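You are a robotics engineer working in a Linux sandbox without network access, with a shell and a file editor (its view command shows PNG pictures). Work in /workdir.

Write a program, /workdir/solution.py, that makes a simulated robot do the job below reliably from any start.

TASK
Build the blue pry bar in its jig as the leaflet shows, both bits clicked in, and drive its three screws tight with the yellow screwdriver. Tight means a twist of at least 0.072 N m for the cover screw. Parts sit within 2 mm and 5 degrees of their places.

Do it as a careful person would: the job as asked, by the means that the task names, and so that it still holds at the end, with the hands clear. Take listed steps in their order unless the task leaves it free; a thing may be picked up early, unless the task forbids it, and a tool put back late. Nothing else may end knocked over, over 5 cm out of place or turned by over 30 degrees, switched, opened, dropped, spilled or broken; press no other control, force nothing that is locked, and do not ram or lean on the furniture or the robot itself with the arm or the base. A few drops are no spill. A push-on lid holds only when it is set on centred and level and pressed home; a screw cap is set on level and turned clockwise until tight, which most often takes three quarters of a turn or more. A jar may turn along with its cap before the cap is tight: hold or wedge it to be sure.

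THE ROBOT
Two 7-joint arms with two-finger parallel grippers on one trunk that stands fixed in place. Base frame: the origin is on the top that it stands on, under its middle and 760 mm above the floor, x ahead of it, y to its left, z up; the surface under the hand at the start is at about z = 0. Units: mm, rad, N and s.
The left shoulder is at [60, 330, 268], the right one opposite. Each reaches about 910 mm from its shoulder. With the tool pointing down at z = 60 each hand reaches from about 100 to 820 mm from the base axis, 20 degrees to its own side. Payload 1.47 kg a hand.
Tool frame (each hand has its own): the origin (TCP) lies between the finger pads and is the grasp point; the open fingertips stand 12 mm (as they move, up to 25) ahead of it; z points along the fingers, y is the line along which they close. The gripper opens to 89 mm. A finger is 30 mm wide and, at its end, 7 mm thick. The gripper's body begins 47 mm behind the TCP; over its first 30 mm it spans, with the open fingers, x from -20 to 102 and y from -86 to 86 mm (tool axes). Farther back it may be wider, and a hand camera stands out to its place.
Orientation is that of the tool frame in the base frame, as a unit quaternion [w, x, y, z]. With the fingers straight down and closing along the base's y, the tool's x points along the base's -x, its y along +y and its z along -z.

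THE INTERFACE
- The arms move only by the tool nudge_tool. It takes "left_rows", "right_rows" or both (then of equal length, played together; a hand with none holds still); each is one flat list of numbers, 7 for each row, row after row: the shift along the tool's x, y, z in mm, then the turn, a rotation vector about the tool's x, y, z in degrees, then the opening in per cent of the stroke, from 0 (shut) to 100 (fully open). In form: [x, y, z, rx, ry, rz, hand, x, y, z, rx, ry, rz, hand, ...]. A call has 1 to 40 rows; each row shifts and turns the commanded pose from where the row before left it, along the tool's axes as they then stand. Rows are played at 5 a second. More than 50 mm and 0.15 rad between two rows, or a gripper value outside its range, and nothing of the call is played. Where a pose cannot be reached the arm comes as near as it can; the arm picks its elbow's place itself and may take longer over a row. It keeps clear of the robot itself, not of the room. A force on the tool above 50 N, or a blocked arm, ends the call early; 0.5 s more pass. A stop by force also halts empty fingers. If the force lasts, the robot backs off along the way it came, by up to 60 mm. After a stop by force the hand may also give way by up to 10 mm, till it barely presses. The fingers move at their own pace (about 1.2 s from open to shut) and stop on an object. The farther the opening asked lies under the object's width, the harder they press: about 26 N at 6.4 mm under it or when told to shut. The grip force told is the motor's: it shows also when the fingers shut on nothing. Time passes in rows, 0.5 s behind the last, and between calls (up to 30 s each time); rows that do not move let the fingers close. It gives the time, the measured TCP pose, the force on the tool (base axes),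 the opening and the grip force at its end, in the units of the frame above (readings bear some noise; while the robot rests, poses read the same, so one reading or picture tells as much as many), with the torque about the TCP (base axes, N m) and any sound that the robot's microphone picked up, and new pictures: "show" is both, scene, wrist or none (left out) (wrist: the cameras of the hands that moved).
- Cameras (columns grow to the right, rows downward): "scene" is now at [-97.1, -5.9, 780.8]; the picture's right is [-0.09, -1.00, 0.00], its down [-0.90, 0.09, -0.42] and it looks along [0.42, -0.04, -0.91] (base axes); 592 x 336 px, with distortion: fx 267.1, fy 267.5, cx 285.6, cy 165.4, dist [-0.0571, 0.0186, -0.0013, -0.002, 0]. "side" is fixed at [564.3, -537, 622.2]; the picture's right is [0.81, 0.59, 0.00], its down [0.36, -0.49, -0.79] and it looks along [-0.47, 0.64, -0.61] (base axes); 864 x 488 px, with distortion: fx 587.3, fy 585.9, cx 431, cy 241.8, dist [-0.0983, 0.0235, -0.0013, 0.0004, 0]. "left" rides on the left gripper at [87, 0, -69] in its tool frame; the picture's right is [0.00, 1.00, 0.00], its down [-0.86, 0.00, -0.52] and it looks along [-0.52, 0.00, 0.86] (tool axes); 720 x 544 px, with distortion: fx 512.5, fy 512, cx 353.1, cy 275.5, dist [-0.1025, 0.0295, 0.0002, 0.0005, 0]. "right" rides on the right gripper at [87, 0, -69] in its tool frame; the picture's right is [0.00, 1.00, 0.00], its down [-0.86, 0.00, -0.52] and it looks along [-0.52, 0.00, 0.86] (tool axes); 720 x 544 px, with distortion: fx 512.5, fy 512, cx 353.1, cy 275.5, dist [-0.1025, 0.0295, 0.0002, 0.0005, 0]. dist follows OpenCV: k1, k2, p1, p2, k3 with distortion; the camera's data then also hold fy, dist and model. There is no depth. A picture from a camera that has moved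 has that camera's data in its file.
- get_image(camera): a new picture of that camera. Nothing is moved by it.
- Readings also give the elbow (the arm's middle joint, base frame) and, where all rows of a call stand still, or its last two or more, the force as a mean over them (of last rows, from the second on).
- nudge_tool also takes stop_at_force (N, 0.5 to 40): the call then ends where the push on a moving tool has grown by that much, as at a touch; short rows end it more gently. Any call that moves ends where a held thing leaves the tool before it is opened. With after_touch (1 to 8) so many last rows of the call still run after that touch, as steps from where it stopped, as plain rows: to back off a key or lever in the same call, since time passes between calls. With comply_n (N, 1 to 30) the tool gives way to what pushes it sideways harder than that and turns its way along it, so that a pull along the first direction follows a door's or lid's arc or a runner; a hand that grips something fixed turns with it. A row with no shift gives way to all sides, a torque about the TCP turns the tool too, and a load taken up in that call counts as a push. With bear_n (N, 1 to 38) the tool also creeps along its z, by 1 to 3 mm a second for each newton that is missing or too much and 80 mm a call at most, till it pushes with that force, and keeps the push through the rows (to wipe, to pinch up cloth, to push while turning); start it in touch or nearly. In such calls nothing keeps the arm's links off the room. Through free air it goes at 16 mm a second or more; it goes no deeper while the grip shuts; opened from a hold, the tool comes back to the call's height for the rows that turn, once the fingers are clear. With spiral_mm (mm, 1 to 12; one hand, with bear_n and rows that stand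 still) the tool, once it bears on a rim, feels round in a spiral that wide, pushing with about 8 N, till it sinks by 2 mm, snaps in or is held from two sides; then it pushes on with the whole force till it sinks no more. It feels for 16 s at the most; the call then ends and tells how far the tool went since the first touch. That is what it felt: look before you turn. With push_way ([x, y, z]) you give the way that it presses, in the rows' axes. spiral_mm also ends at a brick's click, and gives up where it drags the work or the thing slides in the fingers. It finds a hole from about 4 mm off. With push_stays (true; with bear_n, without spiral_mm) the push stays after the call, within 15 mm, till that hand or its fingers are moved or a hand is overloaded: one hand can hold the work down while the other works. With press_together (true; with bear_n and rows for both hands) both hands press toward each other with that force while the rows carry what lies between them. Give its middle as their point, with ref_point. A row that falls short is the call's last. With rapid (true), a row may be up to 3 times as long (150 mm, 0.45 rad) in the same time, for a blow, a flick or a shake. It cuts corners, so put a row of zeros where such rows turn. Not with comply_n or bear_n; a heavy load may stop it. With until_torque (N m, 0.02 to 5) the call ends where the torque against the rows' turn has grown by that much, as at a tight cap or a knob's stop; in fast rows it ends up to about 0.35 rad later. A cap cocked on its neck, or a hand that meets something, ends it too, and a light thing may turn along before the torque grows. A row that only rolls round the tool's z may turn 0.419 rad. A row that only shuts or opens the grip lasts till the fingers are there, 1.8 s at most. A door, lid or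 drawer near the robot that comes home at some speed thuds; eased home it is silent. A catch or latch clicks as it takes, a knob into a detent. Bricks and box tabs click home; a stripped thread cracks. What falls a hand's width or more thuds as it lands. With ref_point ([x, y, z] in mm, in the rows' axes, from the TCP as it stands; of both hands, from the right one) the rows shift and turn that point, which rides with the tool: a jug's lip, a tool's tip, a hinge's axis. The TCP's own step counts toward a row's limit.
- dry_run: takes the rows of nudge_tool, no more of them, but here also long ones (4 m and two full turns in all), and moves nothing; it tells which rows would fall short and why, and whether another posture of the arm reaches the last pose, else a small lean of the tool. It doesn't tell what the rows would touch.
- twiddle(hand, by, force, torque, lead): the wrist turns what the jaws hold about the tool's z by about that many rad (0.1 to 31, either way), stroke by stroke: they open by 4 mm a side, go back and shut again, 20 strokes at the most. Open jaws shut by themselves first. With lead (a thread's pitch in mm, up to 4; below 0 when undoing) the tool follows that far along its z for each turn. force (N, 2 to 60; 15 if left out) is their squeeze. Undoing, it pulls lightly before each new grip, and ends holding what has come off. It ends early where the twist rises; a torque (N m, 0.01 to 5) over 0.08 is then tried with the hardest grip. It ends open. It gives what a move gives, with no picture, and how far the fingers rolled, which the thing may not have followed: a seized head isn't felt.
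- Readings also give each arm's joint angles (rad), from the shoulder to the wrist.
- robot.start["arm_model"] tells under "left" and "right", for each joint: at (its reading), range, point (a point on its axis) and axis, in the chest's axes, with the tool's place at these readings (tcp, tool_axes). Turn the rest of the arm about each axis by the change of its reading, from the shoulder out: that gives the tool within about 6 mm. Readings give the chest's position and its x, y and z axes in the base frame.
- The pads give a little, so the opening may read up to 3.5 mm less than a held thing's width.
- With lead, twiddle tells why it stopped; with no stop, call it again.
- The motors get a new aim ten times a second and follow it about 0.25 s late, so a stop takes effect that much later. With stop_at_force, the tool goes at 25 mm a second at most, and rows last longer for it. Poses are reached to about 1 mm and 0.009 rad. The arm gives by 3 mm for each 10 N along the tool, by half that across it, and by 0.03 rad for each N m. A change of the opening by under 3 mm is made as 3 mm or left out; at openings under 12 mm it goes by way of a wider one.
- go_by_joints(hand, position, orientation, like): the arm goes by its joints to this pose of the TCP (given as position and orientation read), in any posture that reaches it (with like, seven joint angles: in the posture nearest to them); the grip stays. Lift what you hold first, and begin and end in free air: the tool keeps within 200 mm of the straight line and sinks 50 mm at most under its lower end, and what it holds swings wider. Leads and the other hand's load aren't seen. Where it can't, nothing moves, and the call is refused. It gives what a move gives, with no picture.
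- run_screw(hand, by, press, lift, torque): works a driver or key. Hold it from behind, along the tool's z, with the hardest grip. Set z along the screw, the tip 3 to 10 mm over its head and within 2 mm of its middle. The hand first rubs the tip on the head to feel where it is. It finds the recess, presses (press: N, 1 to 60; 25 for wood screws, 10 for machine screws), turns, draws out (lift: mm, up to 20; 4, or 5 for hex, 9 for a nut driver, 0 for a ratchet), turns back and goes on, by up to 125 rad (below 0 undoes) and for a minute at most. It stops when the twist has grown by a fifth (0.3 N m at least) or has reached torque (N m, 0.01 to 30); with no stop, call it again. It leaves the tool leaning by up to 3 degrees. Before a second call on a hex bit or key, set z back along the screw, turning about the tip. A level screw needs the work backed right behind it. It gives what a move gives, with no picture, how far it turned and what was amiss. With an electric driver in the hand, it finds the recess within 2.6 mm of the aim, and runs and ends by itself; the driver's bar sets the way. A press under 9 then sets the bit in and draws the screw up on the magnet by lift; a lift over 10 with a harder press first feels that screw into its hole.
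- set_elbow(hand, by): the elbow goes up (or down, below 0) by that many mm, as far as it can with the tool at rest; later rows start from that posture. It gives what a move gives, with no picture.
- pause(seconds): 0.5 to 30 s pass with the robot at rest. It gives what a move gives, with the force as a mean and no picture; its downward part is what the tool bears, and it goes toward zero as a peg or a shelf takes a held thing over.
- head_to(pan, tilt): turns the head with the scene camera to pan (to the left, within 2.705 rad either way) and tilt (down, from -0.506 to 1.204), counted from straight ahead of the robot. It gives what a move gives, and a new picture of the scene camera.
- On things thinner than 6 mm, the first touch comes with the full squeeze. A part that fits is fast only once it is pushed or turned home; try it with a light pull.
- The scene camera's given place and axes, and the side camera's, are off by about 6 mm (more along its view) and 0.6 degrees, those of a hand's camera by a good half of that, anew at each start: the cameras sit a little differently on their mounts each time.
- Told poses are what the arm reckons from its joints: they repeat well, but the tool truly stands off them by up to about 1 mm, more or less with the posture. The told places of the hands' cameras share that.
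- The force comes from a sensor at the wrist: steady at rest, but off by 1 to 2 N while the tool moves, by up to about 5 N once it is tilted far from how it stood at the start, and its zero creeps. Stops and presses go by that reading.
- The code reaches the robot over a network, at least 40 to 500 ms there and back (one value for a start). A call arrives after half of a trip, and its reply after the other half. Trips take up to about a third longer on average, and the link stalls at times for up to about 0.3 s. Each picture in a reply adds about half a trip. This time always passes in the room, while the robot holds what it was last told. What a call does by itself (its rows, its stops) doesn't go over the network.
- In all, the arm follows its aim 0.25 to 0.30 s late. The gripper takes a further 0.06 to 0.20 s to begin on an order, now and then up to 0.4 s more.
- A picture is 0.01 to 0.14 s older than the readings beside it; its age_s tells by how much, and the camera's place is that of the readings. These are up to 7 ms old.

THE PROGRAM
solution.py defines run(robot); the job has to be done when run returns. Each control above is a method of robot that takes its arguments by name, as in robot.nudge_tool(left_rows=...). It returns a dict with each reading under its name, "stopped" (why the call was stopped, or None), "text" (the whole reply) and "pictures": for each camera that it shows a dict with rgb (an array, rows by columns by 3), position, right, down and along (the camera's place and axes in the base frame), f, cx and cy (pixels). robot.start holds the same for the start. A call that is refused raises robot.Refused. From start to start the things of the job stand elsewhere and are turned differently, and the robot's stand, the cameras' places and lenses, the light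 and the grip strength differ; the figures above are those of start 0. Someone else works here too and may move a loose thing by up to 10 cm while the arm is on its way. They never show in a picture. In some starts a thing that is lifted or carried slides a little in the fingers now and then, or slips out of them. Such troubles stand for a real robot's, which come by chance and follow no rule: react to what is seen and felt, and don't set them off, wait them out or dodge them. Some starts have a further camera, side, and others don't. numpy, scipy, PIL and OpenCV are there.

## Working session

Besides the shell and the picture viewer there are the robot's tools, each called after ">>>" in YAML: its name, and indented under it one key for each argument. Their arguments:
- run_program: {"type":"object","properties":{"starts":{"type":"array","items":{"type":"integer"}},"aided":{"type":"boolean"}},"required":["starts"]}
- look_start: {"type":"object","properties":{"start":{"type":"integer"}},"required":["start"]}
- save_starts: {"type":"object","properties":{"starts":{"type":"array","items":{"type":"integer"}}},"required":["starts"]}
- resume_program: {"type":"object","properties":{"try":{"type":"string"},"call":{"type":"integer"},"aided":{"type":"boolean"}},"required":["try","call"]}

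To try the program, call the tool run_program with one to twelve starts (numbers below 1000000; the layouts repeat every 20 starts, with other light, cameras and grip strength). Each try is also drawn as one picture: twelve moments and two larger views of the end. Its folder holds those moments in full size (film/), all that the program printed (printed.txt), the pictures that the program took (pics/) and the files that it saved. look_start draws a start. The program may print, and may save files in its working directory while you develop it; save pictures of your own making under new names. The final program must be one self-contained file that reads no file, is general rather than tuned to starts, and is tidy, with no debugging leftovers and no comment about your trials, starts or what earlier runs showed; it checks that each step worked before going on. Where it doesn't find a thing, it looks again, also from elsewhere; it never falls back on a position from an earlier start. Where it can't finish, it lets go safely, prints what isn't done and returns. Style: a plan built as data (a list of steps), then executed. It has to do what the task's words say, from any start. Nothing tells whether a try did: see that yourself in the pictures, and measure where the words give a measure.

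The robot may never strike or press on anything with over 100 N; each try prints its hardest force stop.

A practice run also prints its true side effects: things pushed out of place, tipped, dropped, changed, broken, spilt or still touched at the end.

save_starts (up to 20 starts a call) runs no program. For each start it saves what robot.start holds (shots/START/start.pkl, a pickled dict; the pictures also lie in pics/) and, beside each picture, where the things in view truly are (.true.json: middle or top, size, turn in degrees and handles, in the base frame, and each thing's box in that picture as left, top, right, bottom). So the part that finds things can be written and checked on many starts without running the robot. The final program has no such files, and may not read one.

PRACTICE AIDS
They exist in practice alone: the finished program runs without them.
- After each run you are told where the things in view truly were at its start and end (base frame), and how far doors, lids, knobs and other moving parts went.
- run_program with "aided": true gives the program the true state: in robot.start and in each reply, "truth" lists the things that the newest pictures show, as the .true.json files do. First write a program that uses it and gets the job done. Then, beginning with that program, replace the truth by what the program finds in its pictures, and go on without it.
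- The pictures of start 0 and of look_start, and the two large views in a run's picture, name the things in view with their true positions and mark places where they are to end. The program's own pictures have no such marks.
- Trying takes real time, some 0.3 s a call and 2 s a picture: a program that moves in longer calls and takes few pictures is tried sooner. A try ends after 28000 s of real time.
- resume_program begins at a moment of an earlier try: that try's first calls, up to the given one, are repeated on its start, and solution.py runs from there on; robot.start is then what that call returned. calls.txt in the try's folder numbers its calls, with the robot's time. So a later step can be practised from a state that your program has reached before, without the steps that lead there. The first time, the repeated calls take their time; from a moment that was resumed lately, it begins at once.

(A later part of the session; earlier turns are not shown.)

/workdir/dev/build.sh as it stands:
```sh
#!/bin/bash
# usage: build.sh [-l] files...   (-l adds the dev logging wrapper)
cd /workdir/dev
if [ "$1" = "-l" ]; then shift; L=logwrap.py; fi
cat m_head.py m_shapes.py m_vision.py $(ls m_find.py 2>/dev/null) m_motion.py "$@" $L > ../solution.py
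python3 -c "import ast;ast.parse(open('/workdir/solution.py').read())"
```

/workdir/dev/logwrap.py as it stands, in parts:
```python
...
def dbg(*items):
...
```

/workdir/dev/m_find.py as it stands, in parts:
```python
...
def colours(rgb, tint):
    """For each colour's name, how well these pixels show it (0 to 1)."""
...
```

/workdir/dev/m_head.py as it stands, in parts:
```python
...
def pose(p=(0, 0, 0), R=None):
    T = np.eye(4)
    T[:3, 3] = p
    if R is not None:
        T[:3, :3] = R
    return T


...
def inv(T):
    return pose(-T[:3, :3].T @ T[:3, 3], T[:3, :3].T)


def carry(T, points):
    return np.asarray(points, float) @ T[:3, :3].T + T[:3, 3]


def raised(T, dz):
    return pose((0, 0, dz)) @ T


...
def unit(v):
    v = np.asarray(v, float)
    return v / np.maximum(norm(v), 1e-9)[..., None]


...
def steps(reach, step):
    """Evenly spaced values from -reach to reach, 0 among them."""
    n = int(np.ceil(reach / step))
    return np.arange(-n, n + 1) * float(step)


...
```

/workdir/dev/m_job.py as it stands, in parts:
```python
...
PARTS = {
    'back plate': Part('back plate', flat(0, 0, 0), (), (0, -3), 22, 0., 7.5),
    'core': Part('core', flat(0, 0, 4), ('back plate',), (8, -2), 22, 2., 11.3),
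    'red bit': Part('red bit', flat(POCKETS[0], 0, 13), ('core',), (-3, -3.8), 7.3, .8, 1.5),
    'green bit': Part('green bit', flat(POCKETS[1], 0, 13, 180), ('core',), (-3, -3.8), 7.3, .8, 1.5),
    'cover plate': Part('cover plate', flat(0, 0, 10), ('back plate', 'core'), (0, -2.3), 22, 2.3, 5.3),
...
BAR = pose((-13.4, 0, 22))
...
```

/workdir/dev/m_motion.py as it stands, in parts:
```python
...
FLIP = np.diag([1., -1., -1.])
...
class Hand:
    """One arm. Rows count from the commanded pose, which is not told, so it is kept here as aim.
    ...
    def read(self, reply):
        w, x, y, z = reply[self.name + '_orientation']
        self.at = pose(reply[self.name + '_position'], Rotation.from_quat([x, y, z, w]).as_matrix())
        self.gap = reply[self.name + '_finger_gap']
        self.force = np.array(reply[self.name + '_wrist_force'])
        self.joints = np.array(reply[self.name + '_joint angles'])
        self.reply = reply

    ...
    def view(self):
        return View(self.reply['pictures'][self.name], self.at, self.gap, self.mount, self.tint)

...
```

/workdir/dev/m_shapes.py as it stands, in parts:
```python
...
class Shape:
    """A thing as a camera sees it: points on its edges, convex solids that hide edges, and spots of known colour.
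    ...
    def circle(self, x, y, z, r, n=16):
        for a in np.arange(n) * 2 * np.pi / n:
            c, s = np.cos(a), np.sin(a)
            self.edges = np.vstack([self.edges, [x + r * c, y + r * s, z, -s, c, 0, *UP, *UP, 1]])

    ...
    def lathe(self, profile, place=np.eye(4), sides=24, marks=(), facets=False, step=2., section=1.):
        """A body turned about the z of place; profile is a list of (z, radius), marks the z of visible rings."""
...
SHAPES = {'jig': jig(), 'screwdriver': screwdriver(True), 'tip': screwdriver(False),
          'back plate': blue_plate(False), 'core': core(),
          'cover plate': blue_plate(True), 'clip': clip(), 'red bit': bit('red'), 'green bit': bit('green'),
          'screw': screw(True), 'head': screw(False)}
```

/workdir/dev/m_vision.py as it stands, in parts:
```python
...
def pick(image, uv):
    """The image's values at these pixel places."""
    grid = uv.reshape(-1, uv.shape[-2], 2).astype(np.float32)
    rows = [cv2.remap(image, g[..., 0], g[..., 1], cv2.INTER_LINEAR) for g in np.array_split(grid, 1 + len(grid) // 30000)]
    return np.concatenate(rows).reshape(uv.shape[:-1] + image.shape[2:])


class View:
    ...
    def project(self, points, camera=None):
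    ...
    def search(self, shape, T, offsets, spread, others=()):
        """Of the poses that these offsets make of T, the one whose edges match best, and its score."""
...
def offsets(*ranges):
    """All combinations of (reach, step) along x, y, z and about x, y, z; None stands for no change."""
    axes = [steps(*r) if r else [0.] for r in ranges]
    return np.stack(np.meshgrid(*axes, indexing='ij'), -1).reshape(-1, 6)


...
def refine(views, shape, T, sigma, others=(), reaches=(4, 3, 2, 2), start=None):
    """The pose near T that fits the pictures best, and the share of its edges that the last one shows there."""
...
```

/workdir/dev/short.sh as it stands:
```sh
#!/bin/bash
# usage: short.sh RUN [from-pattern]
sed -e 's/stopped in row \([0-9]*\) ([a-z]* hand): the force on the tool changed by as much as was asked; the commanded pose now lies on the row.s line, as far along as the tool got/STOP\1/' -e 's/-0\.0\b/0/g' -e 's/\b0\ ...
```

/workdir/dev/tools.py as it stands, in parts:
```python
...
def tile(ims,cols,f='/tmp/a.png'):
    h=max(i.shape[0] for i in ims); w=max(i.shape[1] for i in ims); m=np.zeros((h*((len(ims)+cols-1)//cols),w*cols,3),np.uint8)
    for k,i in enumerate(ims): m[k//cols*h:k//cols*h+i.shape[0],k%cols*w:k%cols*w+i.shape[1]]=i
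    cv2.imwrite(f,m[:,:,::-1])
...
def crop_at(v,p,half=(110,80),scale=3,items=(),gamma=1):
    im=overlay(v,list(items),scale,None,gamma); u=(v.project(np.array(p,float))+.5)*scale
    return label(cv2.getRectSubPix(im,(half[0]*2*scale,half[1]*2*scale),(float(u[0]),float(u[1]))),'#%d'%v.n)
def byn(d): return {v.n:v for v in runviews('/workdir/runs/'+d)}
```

View /tmp/a.png

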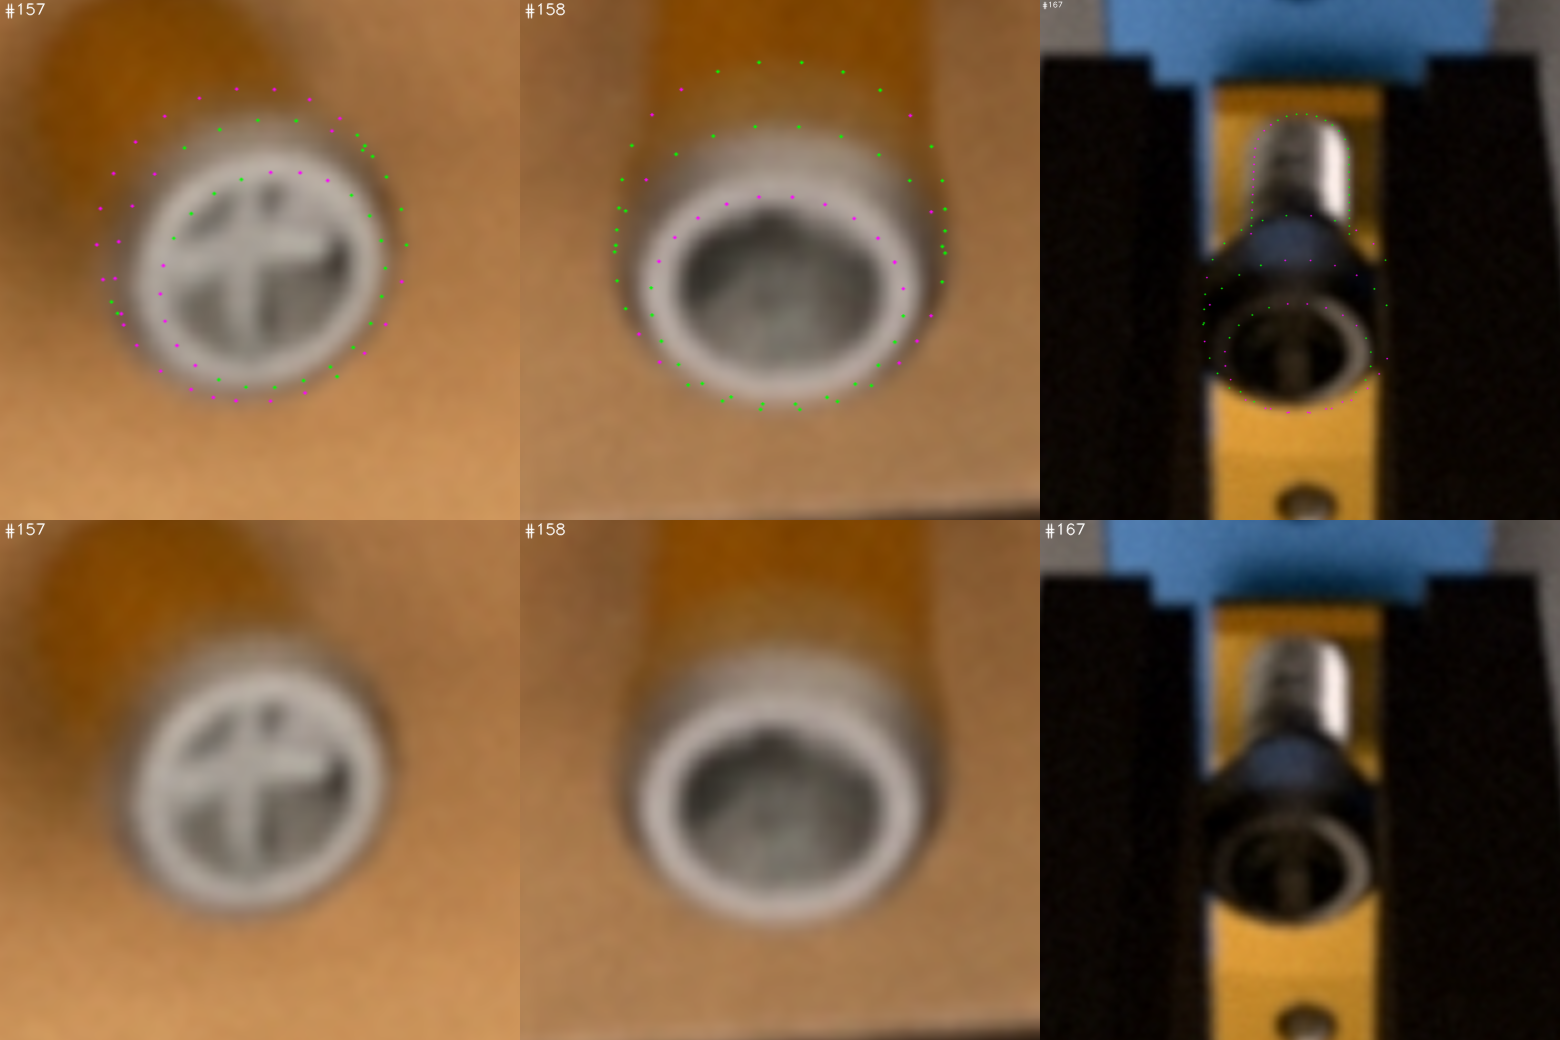

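```bash
cd /workdir; for r in 016_start13 017_start13 017_start0; do echo $r; dev/short.sh $r "step 4" | sed '/step 8/,$d' | grep -v 'survey\|first\|hover'; done
```

```text
016_start13
#39 == step 4 ('red bit',) cpu 15
#39   hand right 96.74 46.22
#41   second 0.71 [194.6 129.4 19.8|0.1 0 -85.6]
#44   gripped 0.74 7.20 [0.2, -0.1, -0.2]
#47   held 0.53 [0 0 0|0 0 0] 7.20
#47   jig 0.63 [234.8 -150.1 0.3|-0.1 0 -90.4]
#49   short 0.36 [0.2, 0.2, -0.3] None [0.1 -0.1 -0.7|0 0.2 -0.1]
#53   jig 0.52 [235.1 -150.0 -0.3|-0.2 0.1 -90.1]
#53   placed 0.61 [-0.8 0.4 1.7|-0.1 -0.1 -0.8] [-0.9 0.5 1.7|-0.1 -0.1 -0.9]
#53 == step 5 ('red bit',) cpu 21
#57 HEARD heard: snap
#57   press [-0.1, -0.7, 1.5] [0.5 0.2 5.0|-0.1 0.1 0.2] STOP12 True
#60   jig 0.66 [235.1 -150.2 0.3|-0.2 0.2 -90.2]
#60   placed 0.56 [-0.6 0.1 -0.2|0 0 0] [-0.8 0.2 -4.8|0 0 -0.1]
#60 == step 6 ('green bit',) cpu 21
#60   hand right 99.59 39.90
#62   second 0.79 [197.5 98.5 20.0|0 0 95.4]
#65   gripped 1.42 7.20 [0.1, 0.1, -0.1]
#68   held 0.45 [-1.1 -0.3 0|0 0 0] 7.20
#68   jig 0.72 [235.1 -150.6 0|-0.1 0 -90.2]
#70   short 0.31 [0.2, 0.1, -0.1] None [0.4 0.1 -0.6|-0.2 0.3 0.1]
#74   jig 0.56 [234.8 -150.4 -0.4|-0.1 0.2 -90.1]
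#74   placed 0.40 [0.4 -0.3 0.4|0.1 0 -0.3] [0.6 -0.3 0.4|0.1 0 -0.4]
#74 == step 7 ('green bit',) cpu 27
#78   press [0.1, 0, 0.3] [0.4 0.8 2.9|0.1 0.1 0.1] STOP10 False
#79   press [-0.2, 0.1, 0.8] [0.5 0.9 3.0|0.1 0.1 0.1] STOP4 False
#80   press [-0.2, -0.8, 1.1] [0.5 0.9 3.0|0.1 0.1 0.1] STOP4 False
#83   jig 0.61 [236.9 -149.6 0.8|0 0.1 -90.1]
#83   placed 0.55 [0.3 -0.3 0|0 0 0.1] [0.5 -0.3 -4.6|0 0 0]
017_start13
#36 == step 4 ('red bit',) cpu 15
#36   hand right 95.14 43.44
#38   second 0.69 [194.6 129.3 19.9|0 -0.2 -85.3]
#41   gripped -0.09 7.20 [0.1, -0.1, -0.2]
#44   held 0.56 [0.1 0 0|0 0 -0.1] 7.20
#44   jig 0.61 [234.9 -150.0 0.3|0 0 -90.3]
#46   short 0.44 [0.3, -0.2, 0] STOP5 [-0.1 -0.2 -0.7|0 0.2 0.1]
#50   jig 0.72 [234.6 -150.2 0|-0.1 0.1 -90.2]
#50   placed 0.65 [-0.3 0.2 0.4|-0.1 0 0.2] [-0.1 0.2 0.4|-0.1 0 0.3]
#50 == step 5 ('red bit',) cpu 20
#54 HEARD heard: snap
#54   press [-0.4, -0.8, 2.5] [-0.3 0.8 5.3|0.1 -0.1 0] STOP14 True
#57   jig 0.76 [234.6 -150.4 -0.2|-0.1 0.1 -90.1]
#57   placed 0.54 [-0.3 0.3 0.1|0 0 -0.2] [-0.1 0.3 -4.5|0 0 -0.1]
#57 == step 6 ('green bit',) cpu 20
#57   hand right 98.78 38.89
#59   second 0.73 [197.4 98.1 19.4|0.1 -0.1 94.8]
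#62   gripped 0.70 7.20 [0.2, -0.1, -0.3]
#65   held 0.58 [-0.2 0.1 0|0 -0.1 0.2] 7.20
#65   jig 0.79 [234.8 -150.6 0|0.1 0 -90.1]
#67   short -0.12 [1.1, -0.1, -0.3] None [0 -0.2 -0.2|0 0 -0.1]
#71   jig 0.64 [234.4 -150.6 -0.5|0.1 0.1 -90.2]
#71   placed 0.61 [-0.1 -0.3 0.5|0 0.1 -0.3] [-0.4 -0.3 0.5|0 0.1 -0.2]
#71 == step 7 ('green bit',) cpu 26
#75 HEARD heard: snap
#75   press [-0.6, -0.6, 2.8] [0.2 0.4 4.9|0.1 -0.2 -0.1] STOP14 True
#78   jig 0.69 [234.4 -150.6 -0.8|0.1 0.1 -90.2]
#78   placed 0.64 [0.1 -0.1 -0.2|0 0 -0.2] [-0.1 -0.2 -4.8|0 0 -0.2]
017_start0
#63 == step 4 ('red bit',) cpu 24
#67   hand right 91.86 17.70
#69   second 0.81 [206.0 193.5 19.8|-0.1 -0.1 -88.3]
#72   gripped 1.04 6.60 [-0.2, -0.3, -0.2]
#75   held 0.62 [0.2 0.1 0|0 0 0] 6.60
#75   jig 0.67 [195.2 -109.0 0.2|0.1 -0.1 -118.3]
#77   short -0.16 [1.3, -0.4, -0.1] None [-0.2 0 -0.1|0 0.3 -0.2]
#81   jig 0.73 [195.3 -108.7 0.4|0.2 -0.1 -118.3]
#81   placed 0.80 [0.4 0 -0.4|-0.1 0 -0.1] [0.6 -0.3 -0.4|-0.1 0 -0.5]
#81 == step 5 ('red bit',) cpu 29
#85 HEARD heard: snap
#85   press [-0.6, -1.3, 2.8] [0.4 -0.1 5.6|0.3 0 0.1] STOP15 True
#88   jig 0.74 [195.2 -108.6 0|0.1 -0.1 -118.4]
#88   placed 0.74 [-0.4 0 0.1|0 0 0] [-0.2 -0.3 -4.5|0 0 -0.3]
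#88 == step 6 ('green bit',) cpu 30
#88   hand right 91.99 39.05
#90   second 0.79 [206.9 162.0 19.6|0.1 0.1 92.1]
#93   gripped -0.12 7.00 [0.2, -0.3, -0.2]
#96   held 0.54 [-0.5 0 0|0 0 0] 7.00
#96   jig 0.74 [195.2 -108.6 0.1|0.1 -0.1 -118.4]
#98   short 0.66 [0, -0.7, 0.1] STOP5 [0.5 0 -1.0|0 0.2 0.1]
#102   jig 0.63 [195.1 -108.9 -0.2|-0.1 -0.2 -118.2]
#102   placed 0.60 [1.2 -0.2 -0.1|0.2 0 0.8] [1.0 0.2 -0.1|0.2 0 0.4]
#102 == step 7 ('green bit',) cpu 35
#106   press [-0.7, -0.7, 1.1] [0.6 0 3.8|-0.2 0.1 -0.1] STOP11 False
#107   press [-1.0, -1.3, 2.1] [1.3 0.1 3.6|-0.2 0.3 -0.1] STOP8 False
#108   press [-1.5, -1.9, 3.0] [1.1 0.2 3.7|-0.2 0.1 -0.1] STOP10 False
#111   jig 0.69 [195.3 -108.9 -0.1|-0.1 -0.2 -118.3]
#111   placed 0.38 [0.4 -0.5 0.4|0 0 0.1] [0.2 0 -4.2|0 0 -0.2]
```

```bash
cd /workdir; cat > /tmp/v.py <<'E'
exec(open('/workdir/dev/tools.py').read())
ims=[]
for run,ns in (('016_start13',(73,74,82,83)),('017_start0',(101,102,110,111)),('017_start13',(70,71,77,78))):
    V=byn(run)
    for n in ns:
        v=V[n]; st=v.reply['state']['job']; p=carry(st['jig']@BAR,(36,0,10))
        ims.append(crop_at(v,p,(50,62),4))
tile(ims,4)
E
timeout 100 python3 /tmp/v.py
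```

```text
(no output)
```

View /tmp/a.png

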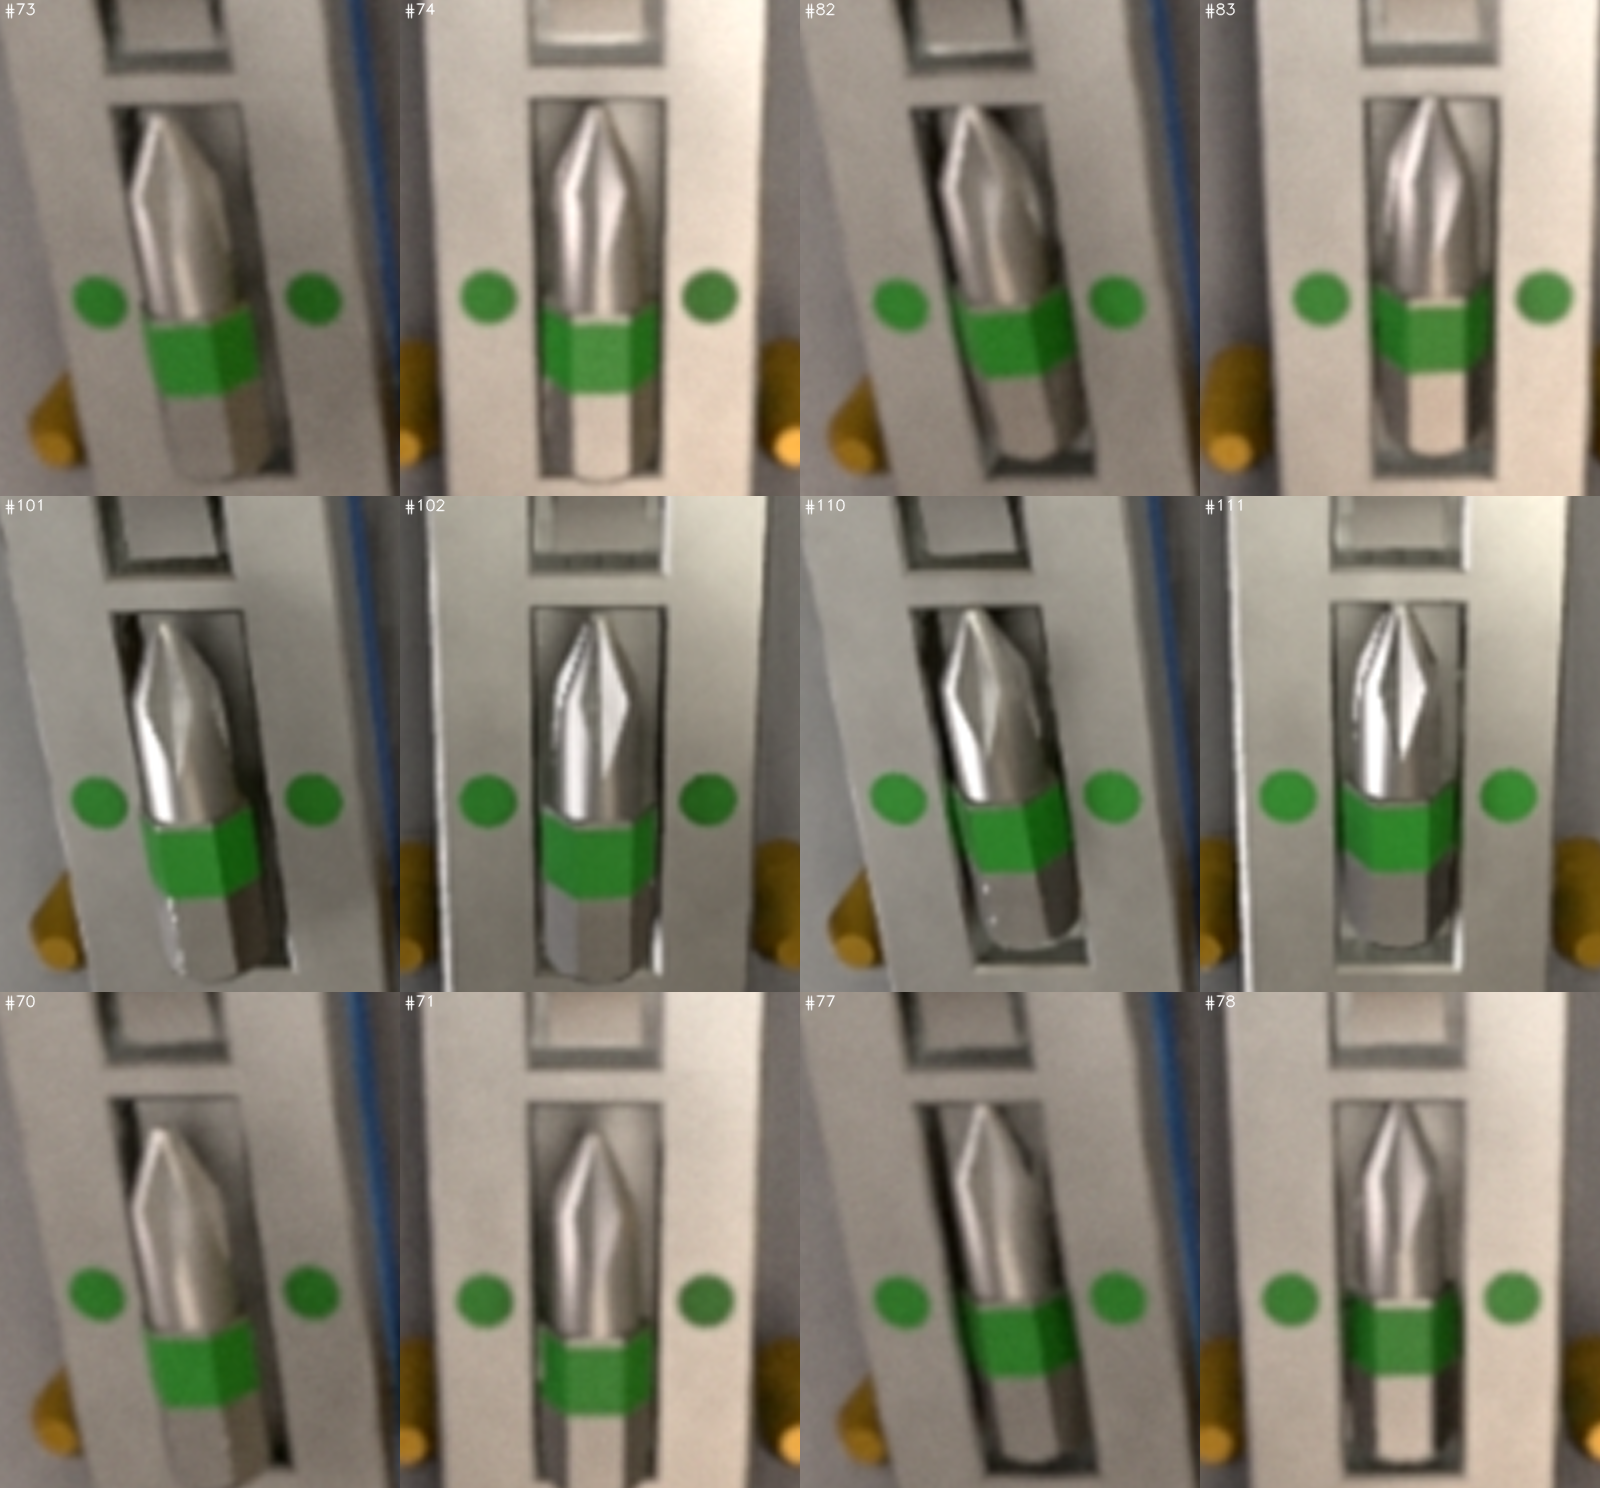

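```bash
cd /workdir; cat > dev/x_drag.py <<'E'


def run(robot):
    h = Hand(robot, 'right'); h.opening = 0
    def info(r):
        t = [(t['name'][:9], t['centre'], t['yaw']) for t in robot.truth or [] if 'green' in t['name'] or 'jig' in t['name']]
        return (r['right_wrist_force'], r['right_position'], t, r['stopped'])
    back = h.at[:3, :3].T @ np.array([0, -1., 0])
    dbg('back', back)
    r = robot.nudge_tool(right_rows=[0.] * 28, bear_n=8, show='wrist'); dbg('press', *info(r))
    for k in range(4):
        r = robot.nudge_tool(right_rows=[*map(float, back * 1.05), 0, 0, 0, 0] + [0.] * 21, bear_n=8, show='wrist'); dbg(k, *info(r))
        if 'snap' in r['text']: break
    r = robot.nudge_tool(right_rows=[0, 0, -20, 0, 0, 0, 100] * 3 + [0, 0, 0, 0, 0, 0, 100], show='wrist'); dbg('up', *info(r))
E
dev/build.sh -l m_job.py x_drag.py
```

```text
(no output)
```

>>> resume_program:
  try: "016_start13"
  call: 78
  aided: true

```text
start 13: the program ran to its end; ended at 192 s after 6 calls; force stops 0; side effects: none; picture: runs/024_start13/film.png
truly, at the start (base frame, mm): pry bar jig middle [235.0, -150.0, 15.0], turned -90.0 degrees; pry bar back plate middle [238.0, 118.0, 24.0], turned -85.0 degrees; pry bar core middle [280.0, 116.0, 19.0], turned -85.0 degrees; pry bar cover plate middle [321.0, 126.0, 17.0], turned -85.0 degrees; pocket clip middle [190.0, 183.0, 19.0], turned -85.0 degrees; red banded bit middle [195.0, 129.0, 19.0], turned -85.0 degrees; green banded bit middle [197.0, 98.0, 19.0], turned -85.0 degrees; cover screw middle [200.0, 65.0, 18.0], turned -85.0 degrees; cover screw middle [203.0, 37.0, 18.0], turned -85.0 degrees; cover screw middle [206.0, 9.0, 18.0], turned -85.0 degrees; pry bar leaflet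 middle [475.0, -50.0, 133.0], turned -90.0 degrees; steel parts dish middle [360.0, 355.0, 21.0], turned -90.0 degrees; parts board middle [259.0, 114.0, 11.0], turned -85.0 degrees; cross screwdriver middle [327.0, -213.0, 15.0], turned -91.0 degrees; wallet middle [660.0, 120.0, 9.0], turned -83.0 degrees; vernier calliper middle [219.0, 402.0, 3.0], turned -90.0 degrees
truly, at the end (base frame, mm): pry bar jig middle [235.0, -150.0, 15.0], turned -90.0 degrees; pry bar back plate middle [235.0, -137.0, 30.0], turned -90.0 degrees; pry bar core middle [235.0, -150.0, 29.0], turned -90.0 degrees; pry bar cover plate middle [321.0, 126.0, 17.0], turned -85.0 degrees; pocket clip middle [190.0, 183.0, 19.0], turned -85.0 degrees; red banded bit middle [235.0, -146.0, 30.0], turned -90.0 degrees; green banded bit middle [235.0, -175.0, 32.0], turned -90.0 degrees; cover screw middle [200.0, 65.0, 18.0], turned -85.0 degrees; cover screw middle [203.0, 37.0, 18.0], turned -85.0 degrees; cover screw middle [206.0, 9.0, 18.0], turned -85.0 degrees; cross screwdriver middle [327.0, -213.0, 15.0], turned -91.0 degrees; pry bar leaflet middle [475.0, -50.0, 133.0], turned -90.0 degrees; cross screwdriver middle [304.0, -435.0, 11.0], turned 3.0 degrees; parts board middle [259.0, 114.0, 11.0], turned -85.0 degrees; flat screwdriver middle [309.0, -485.0, 11.0], turned -2.0 degrees; magnetic bit handle middle [294.0, -535.0, 11.0], turned 1.0 degrees
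truly, parts that move: calliper slide slides from 0 (shut) to 100 (open) mm: -0 at the start, -0 to -0 on the way, -0 at the end
```

```bash
cd /workdir; dev/short.sh 024_start13 . 300
```

```text
#0 back [-1.0, 0, 0]
#1 press [0.2, -1.8, 5.4] [236.3, -177.9, 59.3] [('pry bar j', [235.0, -150.0, 15.0], -90.0), ('green ban', [235.0, -175.0, 32.0], -90.0)] None
#2 0 [-1.8, 0.8, 7.2] [236.6, -178.3, 59.0] [('pry bar j', [235.0, -150.0, 15.0], -90.0), ('green ban', [235.0, -175.0, 32.0], -90.0)] None
#3 1 [-3.6, 2.7, 9.9] [236.9, -178.7, 59.0] [('pry bar j', [235.0, -150.0, 15.0], -90.0), ('green ban', [236.0, -175.0, 32.0], -90.0)] None
#4 2 [-1.5, 3.0, 8.1] [236.7, -179.0, 59.3] [('pry bar j', [235.0, -150.0, 15.0], -90.0), ('green ban', [235.0, -175.0, 32.0], -90.0)] None
#5 3 [-1.5, 3.2, 7.8] [236.9, -180.7, 59.1] [('pry bar j', [235.0, -150.0, 15.0], -90.0), ('green ban', [235.0, -175.0, 32.0], -90.0)] None
#6 up [0.3, -0.1, -0.4] [234.9, -183.1, 114.9] [('pry bar j', [235.0, -150.0, 15.0], -90.0), ('green ban', [235.0, -175.0, 32.0], -90.0)] None
```

```bash
cd /workdir; cat > /tmp/v.py <<'E'
exec(open('/workdir/dev/tools.py').read())
for run,cases in (('016_start13',(('red bit',53,'ok'),('red bit',60,'in'),('green bit',74,'JAM'),('green bit',83,'jammed'))),('017_start0',(('red bit',81,'ok'),('red bit',88,'in'),('green bit',102,'JAM'),('green bit',111,'jammed'))),('017_start13',(('red bit',50,'ok'),('red bit',57,'in'),('green bit',71,'ok'),('green bit',78,'in')))):
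    V=byn(run)
    for name,n,res in cases:
        views=[V[n-1],V[n]]; st=V[n].reply['state']['job']; part=PARTS[name]
        C=st['jig']@st['built']['core']; sunk={'in':4.6,'jammed':3}.get(res,0)
        rel=inv(PARTS['core'].seat)@raised(part.seat,-sunk)
        out=[]
        for vs in (views,views[1:],views[:1]):
            C1,s=refine(vs,SHAPES['core'],C,(1.5,1.5,1.5 if len(vs)>1 else .01,.2,.2,1),[(part.shape,C@rel)])
            if len(vs)>1: C=C1
            best=max((refine(vs,part.shape,C1@rel@pose((dx,0,0)),(1.5,1,.01,.01,.01,2),[(SHAPES['core'],C1)]) for dx in (-1,0,1)),key=lambda t:t[1])
            out.append('%.2f %.2f x %.2f y %.2f'%(s,best[1],*(inv(C1@rel)@best[0])[:2,3]))
        free=max((refine(views,part.shape,C@rel@pose((0,0,dz)),(1.5,1,2,.01,.01,2),[(SHAPES['core'],C)]) for dz in (-1.5,0,1.5)),key=lambda t:t[1])
        print(run,name,res,' | '.join(out),'free',(inv(C@rel)@free[0])[:3,3].round(2))
E
timeout 200 python3 /tmp/v.py
```

```text
016_start13 red bit ok 0.85 0.58 x -0.67 y 0.24 | 0.89 0.55 x -0.62 y 0.34 | 0.76 0.52 x -0.92 y 0.06 free [-0.89  0.31  0.6 ]
016_start13 red bit in 0.87 0.58 x -0.71 y 0.15 | 0.89 0.58 x -0.69 y 0.12 | 0.78 0.56 x -0.81 y 0.21 free [-0.69  0.1  -0.24]
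016_start13 green bit JAM 0.88 0.49 x 1.15 y -0.14 | 0.90 0.56 x 1.47 y -0.12 | 0.81 0.53 x 0.65 y -0.11 free [ 0.46 -0.22  0.19]
016_start13 green bit jammed 0.29 0.28 x -1.05 y -0.33 | 0.29 0.36 x 0.23 y -0.53 | 0.81 0.50 x 1.45 y 0.42 free [-0.52  0.39 -2.35]
017_start0 red bit ok 0.74 0.75 x 0.25 y 0.25 | 0.78 0.80 x 0.29 y 0.17 | 0.82 0.74 x 0.25 y 0.25 free [ 0.37  0.19 -0.25]
017_start0 red bit in 0.80 0.74 x -0.43 y 0.15 | 0.78 0.68 x -0.39 y 0.29 | 0.80 0.58 x -0.41 y 0.06 free [-0.51  0.2   0.23]
017_start0 green bit JAM 0.80 0.58 x 1.12 y -0.25 | 0.83 0.56 x 1.02 y -0.33 | 0.79 0.68 x 1.27 y -0.22 free [ 1.09 -0.21 -0.08]
017_start0 green bit jammed 0.79 0.50 x 1.05 y -0.22 | 0.84 0.52 x 0.75 y -0.23 | 0.77 0.42 x 0.38 y -0.21 free [ 1.01 -0.23  0.25]
017_start13 red bit ok 0.84 0.61 x -0.41 y 0.15 | 0.83 0.68 x -0.26 y 0.23 | 0.77 0.58 x -0.61 y 0.05 free [-0.48  0.19  0.15]
017_start13 red bit in 0.86 0.74 x -0.51 y 0.24 | 0.88 0.54 x -0.32 y 0.11 | 0.74 0.52 x -0.79 y 0.22 free [-0.89  0.36  1.72]
017_start13 green bit ok 0.76 0.62 x -0.29 y -0.19 | 0.83 0.62 x -0.50 y -0.30 | 0.82 0.60 x -0.20 y -0.11 free [-0.18 -0.21  0.05]
017_start13 green bit in 0.89 0.83 x 0.41 y -0.24 | 0.87 0.62 x 0.37 y -0.11 | 0.80 0.53 x 0.41 y -0.24 free [ 0.16 -0.11 -0.55]
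```

```bash
cd /workdir; cat > /tmp/v.py <<'E'
exec(open('/workdir/dev/tools.py').read())
def colour_middle(view, colour, T, reach, ys):
    xs = steps(reach, .1)
    points = carry(T, [[(x, y, 0) for x in xs] for y in ys])
    has = colours(pick(view.smooth, view.project(points)), view.tint)[colour].sum(0)
    return has @ xs / (has.sum() + 1e-6), has.sum()*.1/len(ys)
for run,cases in (('016_start13',(('red bit',53,'ok'),('red bit',60,'in'),('green bit',74,'JAM'),('green bit',83,'jammed'))),('017_start0',(('red bit',81,'ok'),('red bit',88,'in'),('green bit',102,'JAM'),('green bit',111,'jammed'))),('017_start13',(('red bit',50,'ok'),('red bit',57,'in'),('green bit',71,'ok'),('green bit',78,'in')))):
    V=byn(run)
    for name,n,res in cases:
        views=[V[n-1],V[n]]; st=V[n+0].reply['state']['job']; part=PARTS[name]
        C=st['jig']@st['built']['core']; sunk={'in':4.6,'jammed':3}.get(res,0)
        rel=inv(PARTS['core'].seat)@part.seat
        C,s=refine(views,SHAPES['core'],C,(1.5,1.5,1.5,.2,.2,1),[(part.shape,C@rel)])
        out=[]
        for v in views:
            a,wa=colour_middle(v,name.split()[0],C@rel@pose((-3.05,0,3.2-sunk)),6,(-1,0,1))
            b,wb=colour_middle(v,name.split()[0],C@rel@pose((0,0,-3)),4.5,(-8.3,-7.6,-6.9,6.9,7.6,8.3))
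            out.append('band %.2f (%.1f) dots %.2f (%.1f) => %.2f'%(a,wa,b,wb,a-b))
        print(run,name,res,' | '.join(out))
E
timeout 200 python3 /tmp/v.py
```

```text
016_start13 red bit ok band -0.45 (5.8) dots 0.36 (4.3) => -0.80 | band -0.78 (5.4) dots -0.03 (4.0) => -0.75
016_start13 red bit in band -0.69 (5.8) dots 0.07 (4.4) => -0.76 | band -0.68 (5.5) dots 0.09 (4.1) => -0.77
016_start13 green bit JAM band 0.77 (6.2) dots -0.34 (4.6) => 1.11 | band 1.17 (5.7) dots 0.03 (4.1) => 1.15
016_start13 green bit jammed band 1.25 (5.7) dots -0.06 (4.7) => 1.31 | band 2.10 (6.0) dots 0.37 (1.6) => 1.73
017_start0 red bit ok band 0.45 (5.8) dots 0.17 (4.4) => 0.28 | band 0.22 (5.8) dots -0.07 (4.4) => 0.29
017_start0 red bit in band -0.27 (5.9) dots 0.10 (4.5) => -0.37 | band -0.36 (5.8) dots -0.05 (4.5) => -0.31
017_start0 green bit JAM band 1.01 (6.1) dots -0.18 (4.7) => 1.19 | band 1.12 (6.0) dots -0.07 (4.5) => 1.19
017_start0 green bit jammed band 1.06 (5.8) dots -0.21 (4.7) => 1.28 | band 1.18 (5.8) dots -0.04 (4.7) => 1.23
017_start13 red bit ok band -0.20 (5.8) dots 0.22 (4.3) => -0.42 | band -0.36 (5.5) dots 0.06 (3.9) => -0.42
017_start13 red bit in band -0.30 (5.8) dots 0.27 (4.4) => -0.57 | band -0.57 (5.4) dots -0.04 (4.1) => -0.52
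017_start13 green bit ok band -0.24 (6.1) dots 0.10 (4.7) => -0.34 | band -0.66 (5.7) dots -0.37 (4.1) => -0.28
017_start13 green bit in band 0.28 (6.1) dots -0.20 (4.7) => 0.48 | band 0.45 (5.6) dots -0.04 (4.2) => 0.49
```

```bash
cd /workdir; grep -l "screw" runs/01[2-7]*/dbg.txt; cat > /tmp/v.py <<'E'
exec(open('/workdir/dev/tools.py').read())
V=byn('017_start13')
def mk(prof,marks,rec,whole=False):
    s=Shape(); s.lathe(prof,marks=marks,step=1.)
    if rec: s.circle(0,0,16,rec,24)
    if whole: s.lathe([(0, 2.), (.7, 2.4), (11, 2.4)], step=.6)
    return s
var={'old':([(11, 4.45), (14.2, 4.45), (15.3, 4.1), (16, 3.4)],(14.2,16),0),
 'a':([(11, 4.45), (14.2, 4.45), (15.3, 4.15), (16, 3.65)],(14.2,16),2.7),
 'b':([(11, 4.45), (14.2, 4.45), (15.3, 4.15), (16, 3.65)],(16,),2.7),
 'c':([(11, 4.45), (14.6, 4.45), (16, 3.65)],(14.6,16),2.7),
 'd':([(11.6, 4.45), (14.6, 4.45), (16, 3.65)],(14.6,16),2.7),
 'e':([(14.6, 4.45), (16, 3.65)],(16,),2.7)}
for k,a in var.items():
    S=mk(*a); out=[]
    for n,p in ((111,(206,9,10)),(134,(203,37,10)),(158,(200.5,64.5,10))):
        sight=unit(V[n-1].camera[:3,3]-p)
        T,sh=max((refine([V[n-1],V[n]],S,pose(sight*d)@pose(p),(3,3,3,.01,.01,.01)) for d in steps(6,2)),key=lambda t:t[1])
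        out.append('%.2f %s'%(sh,T[:3,3].round(2)))
    S=mk(*a,True); xs=[]
    for n in (164,167,170,173,176,179,182):
        v=V[n]; H=pose((1,.4,35.9),FLIP)
        T=v.search(S,v.tool@H,offsets((3,.3),(.6,.3),None,None,None,None),1)[0]
        T,sh=refine([v],S,T,(3,.5,.01,.01,.01,.01),reaches=(3,2,2)); xs.append('%.2f(%.2f)'%((inv(v.tool)@T)[0,3],sh))
    print(k,*out); print('    ',*xs)
E
timeout 200 python3 /tmp/v.py
```

```text
runs/016_start13/dbg.txt
runs/017_start13/dbg.txt
old 0.74 [206.61   8.97  11.62] 0.60 [203.48  36.8   10.35] 0.63 [201.11  64.65  10.94]
     0.57(0.62) 0.49(0.59) 0.45(0.54) 0.46(0.58) 0.56(0.55) 0.58(0.58) 0.59(0.57)
a 0.68 [206.13   8.98  10.65] 0.51 [203.37  36.85   9.5 ] 0.74 [201.24  64.56  10.54]
     0.56(0.56) 0.57(0.53) 0.56(0.53) 0.55(0.50) 0.57(0.56) 0.59(0.50) 0.56(0.50)
b 0.65 [206.14   8.98  10.6 ] 0.51 [203.36  36.85   9.39] 0.80 [201.23  64.56  10.49]
     0.57(0.58) 0.58(0.56) 0.59(0.56) 0.57(0.54) 0.59(0.59) 0.62(0.54) 0.58(0.56)
c 0.70 [206.14   8.98  10.58] 0.52 [203.4   36.85   9.46] 0.80 [199.67  64.53   8.54]
     0.56(0.53) 0.55(0.55) 0.50(0.56) 0.49(0.52) 0.46(0.54) 0.47(0.54) 0.52(0.54)
d 0.70 [206.04   8.96  10.35] 0.55 [203.45  36.72   9.84] 0.84 [199.72  64.53   8.55]
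     0.49(0.54) 0.53(0.56) 0.47(0.61) 0.46(0.57) 0.44(0.58) 0.48(0.60) 0.49(0.54)
e 0.70 [206.13   8.98  10.54] 0.58 [203.43  36.75   9.75] 0.80 [201.19  64.58  10.38]
     0.56(0.55) 0.53(0.53) 0.56(0.55) 0.51(0.52) 0.51(0.56) 0.58(0.53) 0.55(0.53)
```

```bash
cd /workdir
cat dev/x_reach2.py; cat runs/018_start0/dbg.txt runs/019_start4/dbg.txt | cut -c1-220 | head -70; cat dev/t_room.py
```

```text
def run(robot):
    import re
    L, R = Hand(robot, 'left'), Hand(robot, 'right')
    for h in (L, R):
        h.go(raised(h.aim, max(0, 340 - h.aim[2, 3])))
    for A, B in ((R, L),):
        s = A.side
        B.swing_to(pose((290, 730 * B.side, 330), pointing_down(60 * B.side)))
        for park in (115, 130, 150):
            p = A.shoulder + (460 * np.cos(np.radians(park)), 460 * s * np.sin(np.radians(park)), 62)
            A.swing_to(pose(p, pointing_down(park * s)))
            B.swing_to(pose((250, 0, 250), pointing_down(70 * s)))
            B.opening = 88
            def limit(at, rs):
                first = B.path(B.aim, at(rs[0]), 200, 30)
                text = robot.dry_run(**B.rows(B.aim, first + [at(r) for r in rs]))['text']
                m = re.search(r'row (\d+)', text)
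                if not m: return 'all'
                k = int(m.group(1)) - len(first) - 1
                return int(rs[k - 1]) if k > 0 else 'none'
            for a in (15, -5, -30, -55):
                d = np.array([np.cos(np.radians(a)), s * np.sin(np.radians(a)), 0])
                out = []
                for z, yaw, lean in ((28, 90, 0), (42, -90, 0), (82, 90, 0), (105, 90, 0), (150, 90, 0), (42, 0, 0)):
                    out.append(limit(lambda r: pose(A.shoulder * (1, 1, 0) + r * d + (0, 0, z), pointing_down(yaw * s, lean)), np.arange(200, 120, -3)))
                print(B.name, 'park', park, 'a', a, out)
            B.swing_to(pose((290, 100 * B.side, 330), pointing_down(0)))
        A.swing_to(pose((290, 730 * s, 330), pointing_down(60 * s)))
exec(open('/workdir/dev/tools.py').read())
class R: 
    start=pickle.load(open('/workdir/shots/0/start.pkl','rb'))
for k in map(int,sys.argv[1:]):
    d=RUNS[k]; V=overviews(calviews(d)); tr=runtruth(d)
    job=Job(R); job.surveyed=V[:3]; t=time.time(); job.find_jig(); t1=time.time()
    def spare(jig, margin):
        holes = carry(jig @ BAR, [(x, 0, 0) for x in SCREW_HOLES])
        return min(norm((holes - centre)[:, :2]).min() - radius for centre, radius in ((job.right.shoulder, 180), (job.left.shoulder, 240), (np.zeros(3), 135)))>margin
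    out=''
    if not spare(job.jig,0):
        out=(job.free_shift(spare,job.obstacles(True)),job.free_shift(spare,job.obstacles(False)))
    t2=time.time()
    S=job.sighted('screw',V[:3])
    print(k,show(job.jig),out,' '.join('%.2f%s'%(s,'*%d'%T[2,3] if min(apart(T,U) for U in tr['screws'])<8 else '') for s,T in S),'%.1f %.1f %.1f'%(t1-t,t2-t1,time.time()-t2),flush=True)
```

```bash
cd /workdir; cat runs/018_start0/printed.txt runs/019_start4/printed.txt | cut -c1-200 | head -60; cat dev/lay.py | head -30
```

```text
right park 60 a -5 [170, 179, 173, 164, 158]
right park 60 a -30 [176, 176, 185, 155, 131]
right park 60 a -55 [164, 164, 164, 137, 131]
right park 100 a -5 [173, 176, 188, 158, 158]
right park 100 a -30 [140, 140, 158, 131, 131]
right park 100 a -55 [143, 'all', 134, 137, 131]
left park 60 a -5 [170, 179, 170, 164, 161]
left park 60 a -30 [176, 176, 185, 158, 131]
left park 60 a -55 [164, 164, 164, 140, 134]
left park 100 a -5 [173, 176, 188, 158, 155]
left park 100 a -30 [143, 140, 158, 131, 131]
left park 100 a -55 [143, 'all', 134, 137, 131]
left park 115 a 15 ['none', 'none', 'none', 'none', 'none', 'none']
left park 115 a -5 [167, 158, 167, 170, 173, 158]
left park 115 a -30 [137, 137, 140, 146, 158, 'all']
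left park 115 a -55 [143, 'all', 143, 128, 155, 137]
left park 130 a 15 ['none', 'none', 'none', 'none', 'none', 'none']
left park 130 a -5 [167, 158, 161, 164, 170, 155]
left park 130 a -30 [137, 137, 137, 143, 158, 'all']
left park 130 a -55 [143, 'all', 143, 131, 152, 137]
left park 150 a 15 ['none', 'none', 'none', 'none', 'none', 'none']
left park 150 a -5 [167, 158, 158, 155, 149, 125]
left park 150 a -30 [140, 137, 128, 128, 131, 'all']
left park 150 a -55 [143, 'all', 143, 137, 128, 137]
exec(open('/workdir/dev/tools.py').read())
def alltruth(k):
    out=[]
    for f in glob.glob('/workdir/shots/%d/pics/*.true.json'%k):
        for t in json.load(open(f))['things']:
            if not any(u['name']==t['name'] and norm(np.array(u['centre'])-t['centre'])<3 for u in out): out.append(t)
    d=RUNS[k]
    tr=json.load(open(d+'/truth.json'))
    for f in sorted(glob.glob(d+'/v*.pkl')): tr+=pickle.load(open(f,'rb')).get('truth') or []
    for t in tr:
        if not any(u['name']==t['name'] and norm(np.array(u['centre'])-t['centre'])<5 for u in out): out.append(t)
    return out
if __name__=='__main__':
    L=[alltruth(k) for k in range(20)]
    pickle.dump(L,open('/workdir/dev/layouts.pkl','wb'))
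    ims=[]
    for k,tr in enumerate(L):
        s=.38; im=np.full((200,400,3),255,np.uint8)
        f=lambda p:(int(200-p[1]*s),int(190-p[0]*s))
        for c in [(60,330),(60,-330)]:
            cv2.circle(im,f(c),int(63*s),(0,0,0),1); cv2.circle(im,f(c),int(185*s),(255,150,150),1)
        cv2.circle(im,f((0,0)),int(45*s),(0,0,0),1); cv2.circle(im,f((0,0)),int(128*s),(255,150,150),1)
        for t in tr:
            if 'size' not in t: continue
            T=flat(*t['centre'],t['yaw']); a,b=t['size'][0]/2,t['size'][1]/2
            col=(0,0,255) if 'plate' in t['name'] else (255,0,0) if 'jig' in t['name'] else (200,150,0) if 'driver' in t['name'] else (255,0,255) if 'screw' in t['name'] else (90,90,90)
            cv2.polylines(im,[np.array([f(p) for p in carry(T,[(*q,0) for q in box(-a,a,-b,b)])])],True,col,1)
            if 'jig' in t['name']:
                for x in SCREW_HOLES: cv2.circle(im,f(carry(T@BAR,(x,0,0))),2,(255,0,0),-1)
            if t['name']=='pry bar core':
```

```bash
cd /workdir; for d in runs/007_* runs/008_start3[0-4] runs/014_* runs/016* runs/017* runs/02*; do echo "$d $(stat -c %y $d/solution.py | cut -c12-19) first $(ls -tr --time-style=+%T -l $d/pics | sed -n 2p | awk '{print $6}') last $(stat -c %y $d/film.png | cut -c12-19) $(tail -1 $d/calls.txt)"; done; nproc
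```

```text
runs/007_start0 08:30:37 first 00:00:00 last 00:00:00 17 52.0 s nudge_tool
runs/007_start1 08:30:10 first 00:00:00 last 00:00:00 17 49.4 s nudge_tool
runs/007_start2 08:31:06 first 00:00:00 last 00:00:00 17 49.2 s nudge_tool
runs/007_start3 08:30:40 first 00:00:00 last 00:00:00 17 48.4 s nudge_tool
runs/007_start4 08:30:09 first 00:00:00 last 00:00:00 17 50.3 s nudge_tool
runs/007_start5 08:30:10 first 00:00:00 last 00:00:00 17 45.4 s nudge_tool
runs/007_start6 08:31:05 first 00:00:00 last 00:00:00 17 56.1 s nudge_tool
runs/007_start7 08:30:08 first 00:00:00 last 00:00:00 17 46.7 s nudge_tool
runs/007_start8 08:30:42 first 00:00:00 last 00:00:00 17 48.6 s nudge_tool
runs/007_start9 08:30:38 first 00:00:00 last 00:00:00 17 48.2 s nudge_tool
runs/008_start30 08:33:23 first 00:00:00 last 00:00:00 16 41.4 s nudge_tool
runs/008_start31 08:33:54 first 00:00:00 last 00:00:00 17 47.9 s nudge_tool
runs/008_start32 08:32:50 first 00:00:00 last 00:00:00 16 47.5 s nudge_tool
runs/008_start33 08:33:56 first 00:00:00 last 00:00:00 17 47.0 s nudge_tool
runs/008_start34 08:32:50 first 00:00:00 last 00:00:00 17 51.1 s nudge_tool
runs/014_start13 09:16:13 first 00:00:00 last 00:00:00 148 329.6 s nudge_tool
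runs/014_start33 09:16:13 first 00:00:00 last 00:00:00 148 328.0 s nudge_tool
runs/014_start7 09:16:11 first 00:00:00 last 00:00:00 74 148.0 s nudge_tool
runs/016_start13 10:01:44 first 00:00:00 last 00:00:00 137 331.3 s nudge_tool
runs/017_start0 10:08:28 first 00:00:00 last 00:00:00 156 425.3 s nudge_tool
runs/017_start13 10:08:28 first 00:00:00 last 00:00:00 209 536.8 s nudge_tool
runs/020_start13 10:25:37 first 00:00:00 last 00:00:00 227 627.4 s nudge_tool
runs/021_start13 10:36:45 first 00:00:00 last 00:00:00 228 666.7 s nudge_tool
runs/022_start13 10:44:17 first 00:00:00 last 00:00:00 247 686.1 s nudge_tool
runs/023_start13 10:51:42 first 00:00:00 last 00:00:00 234 697.1 s nudge_tool
runs/024_start13 11:01:58 first 00:00:00 last 00:00:00 84 192.0 s nudge_tool
2
```

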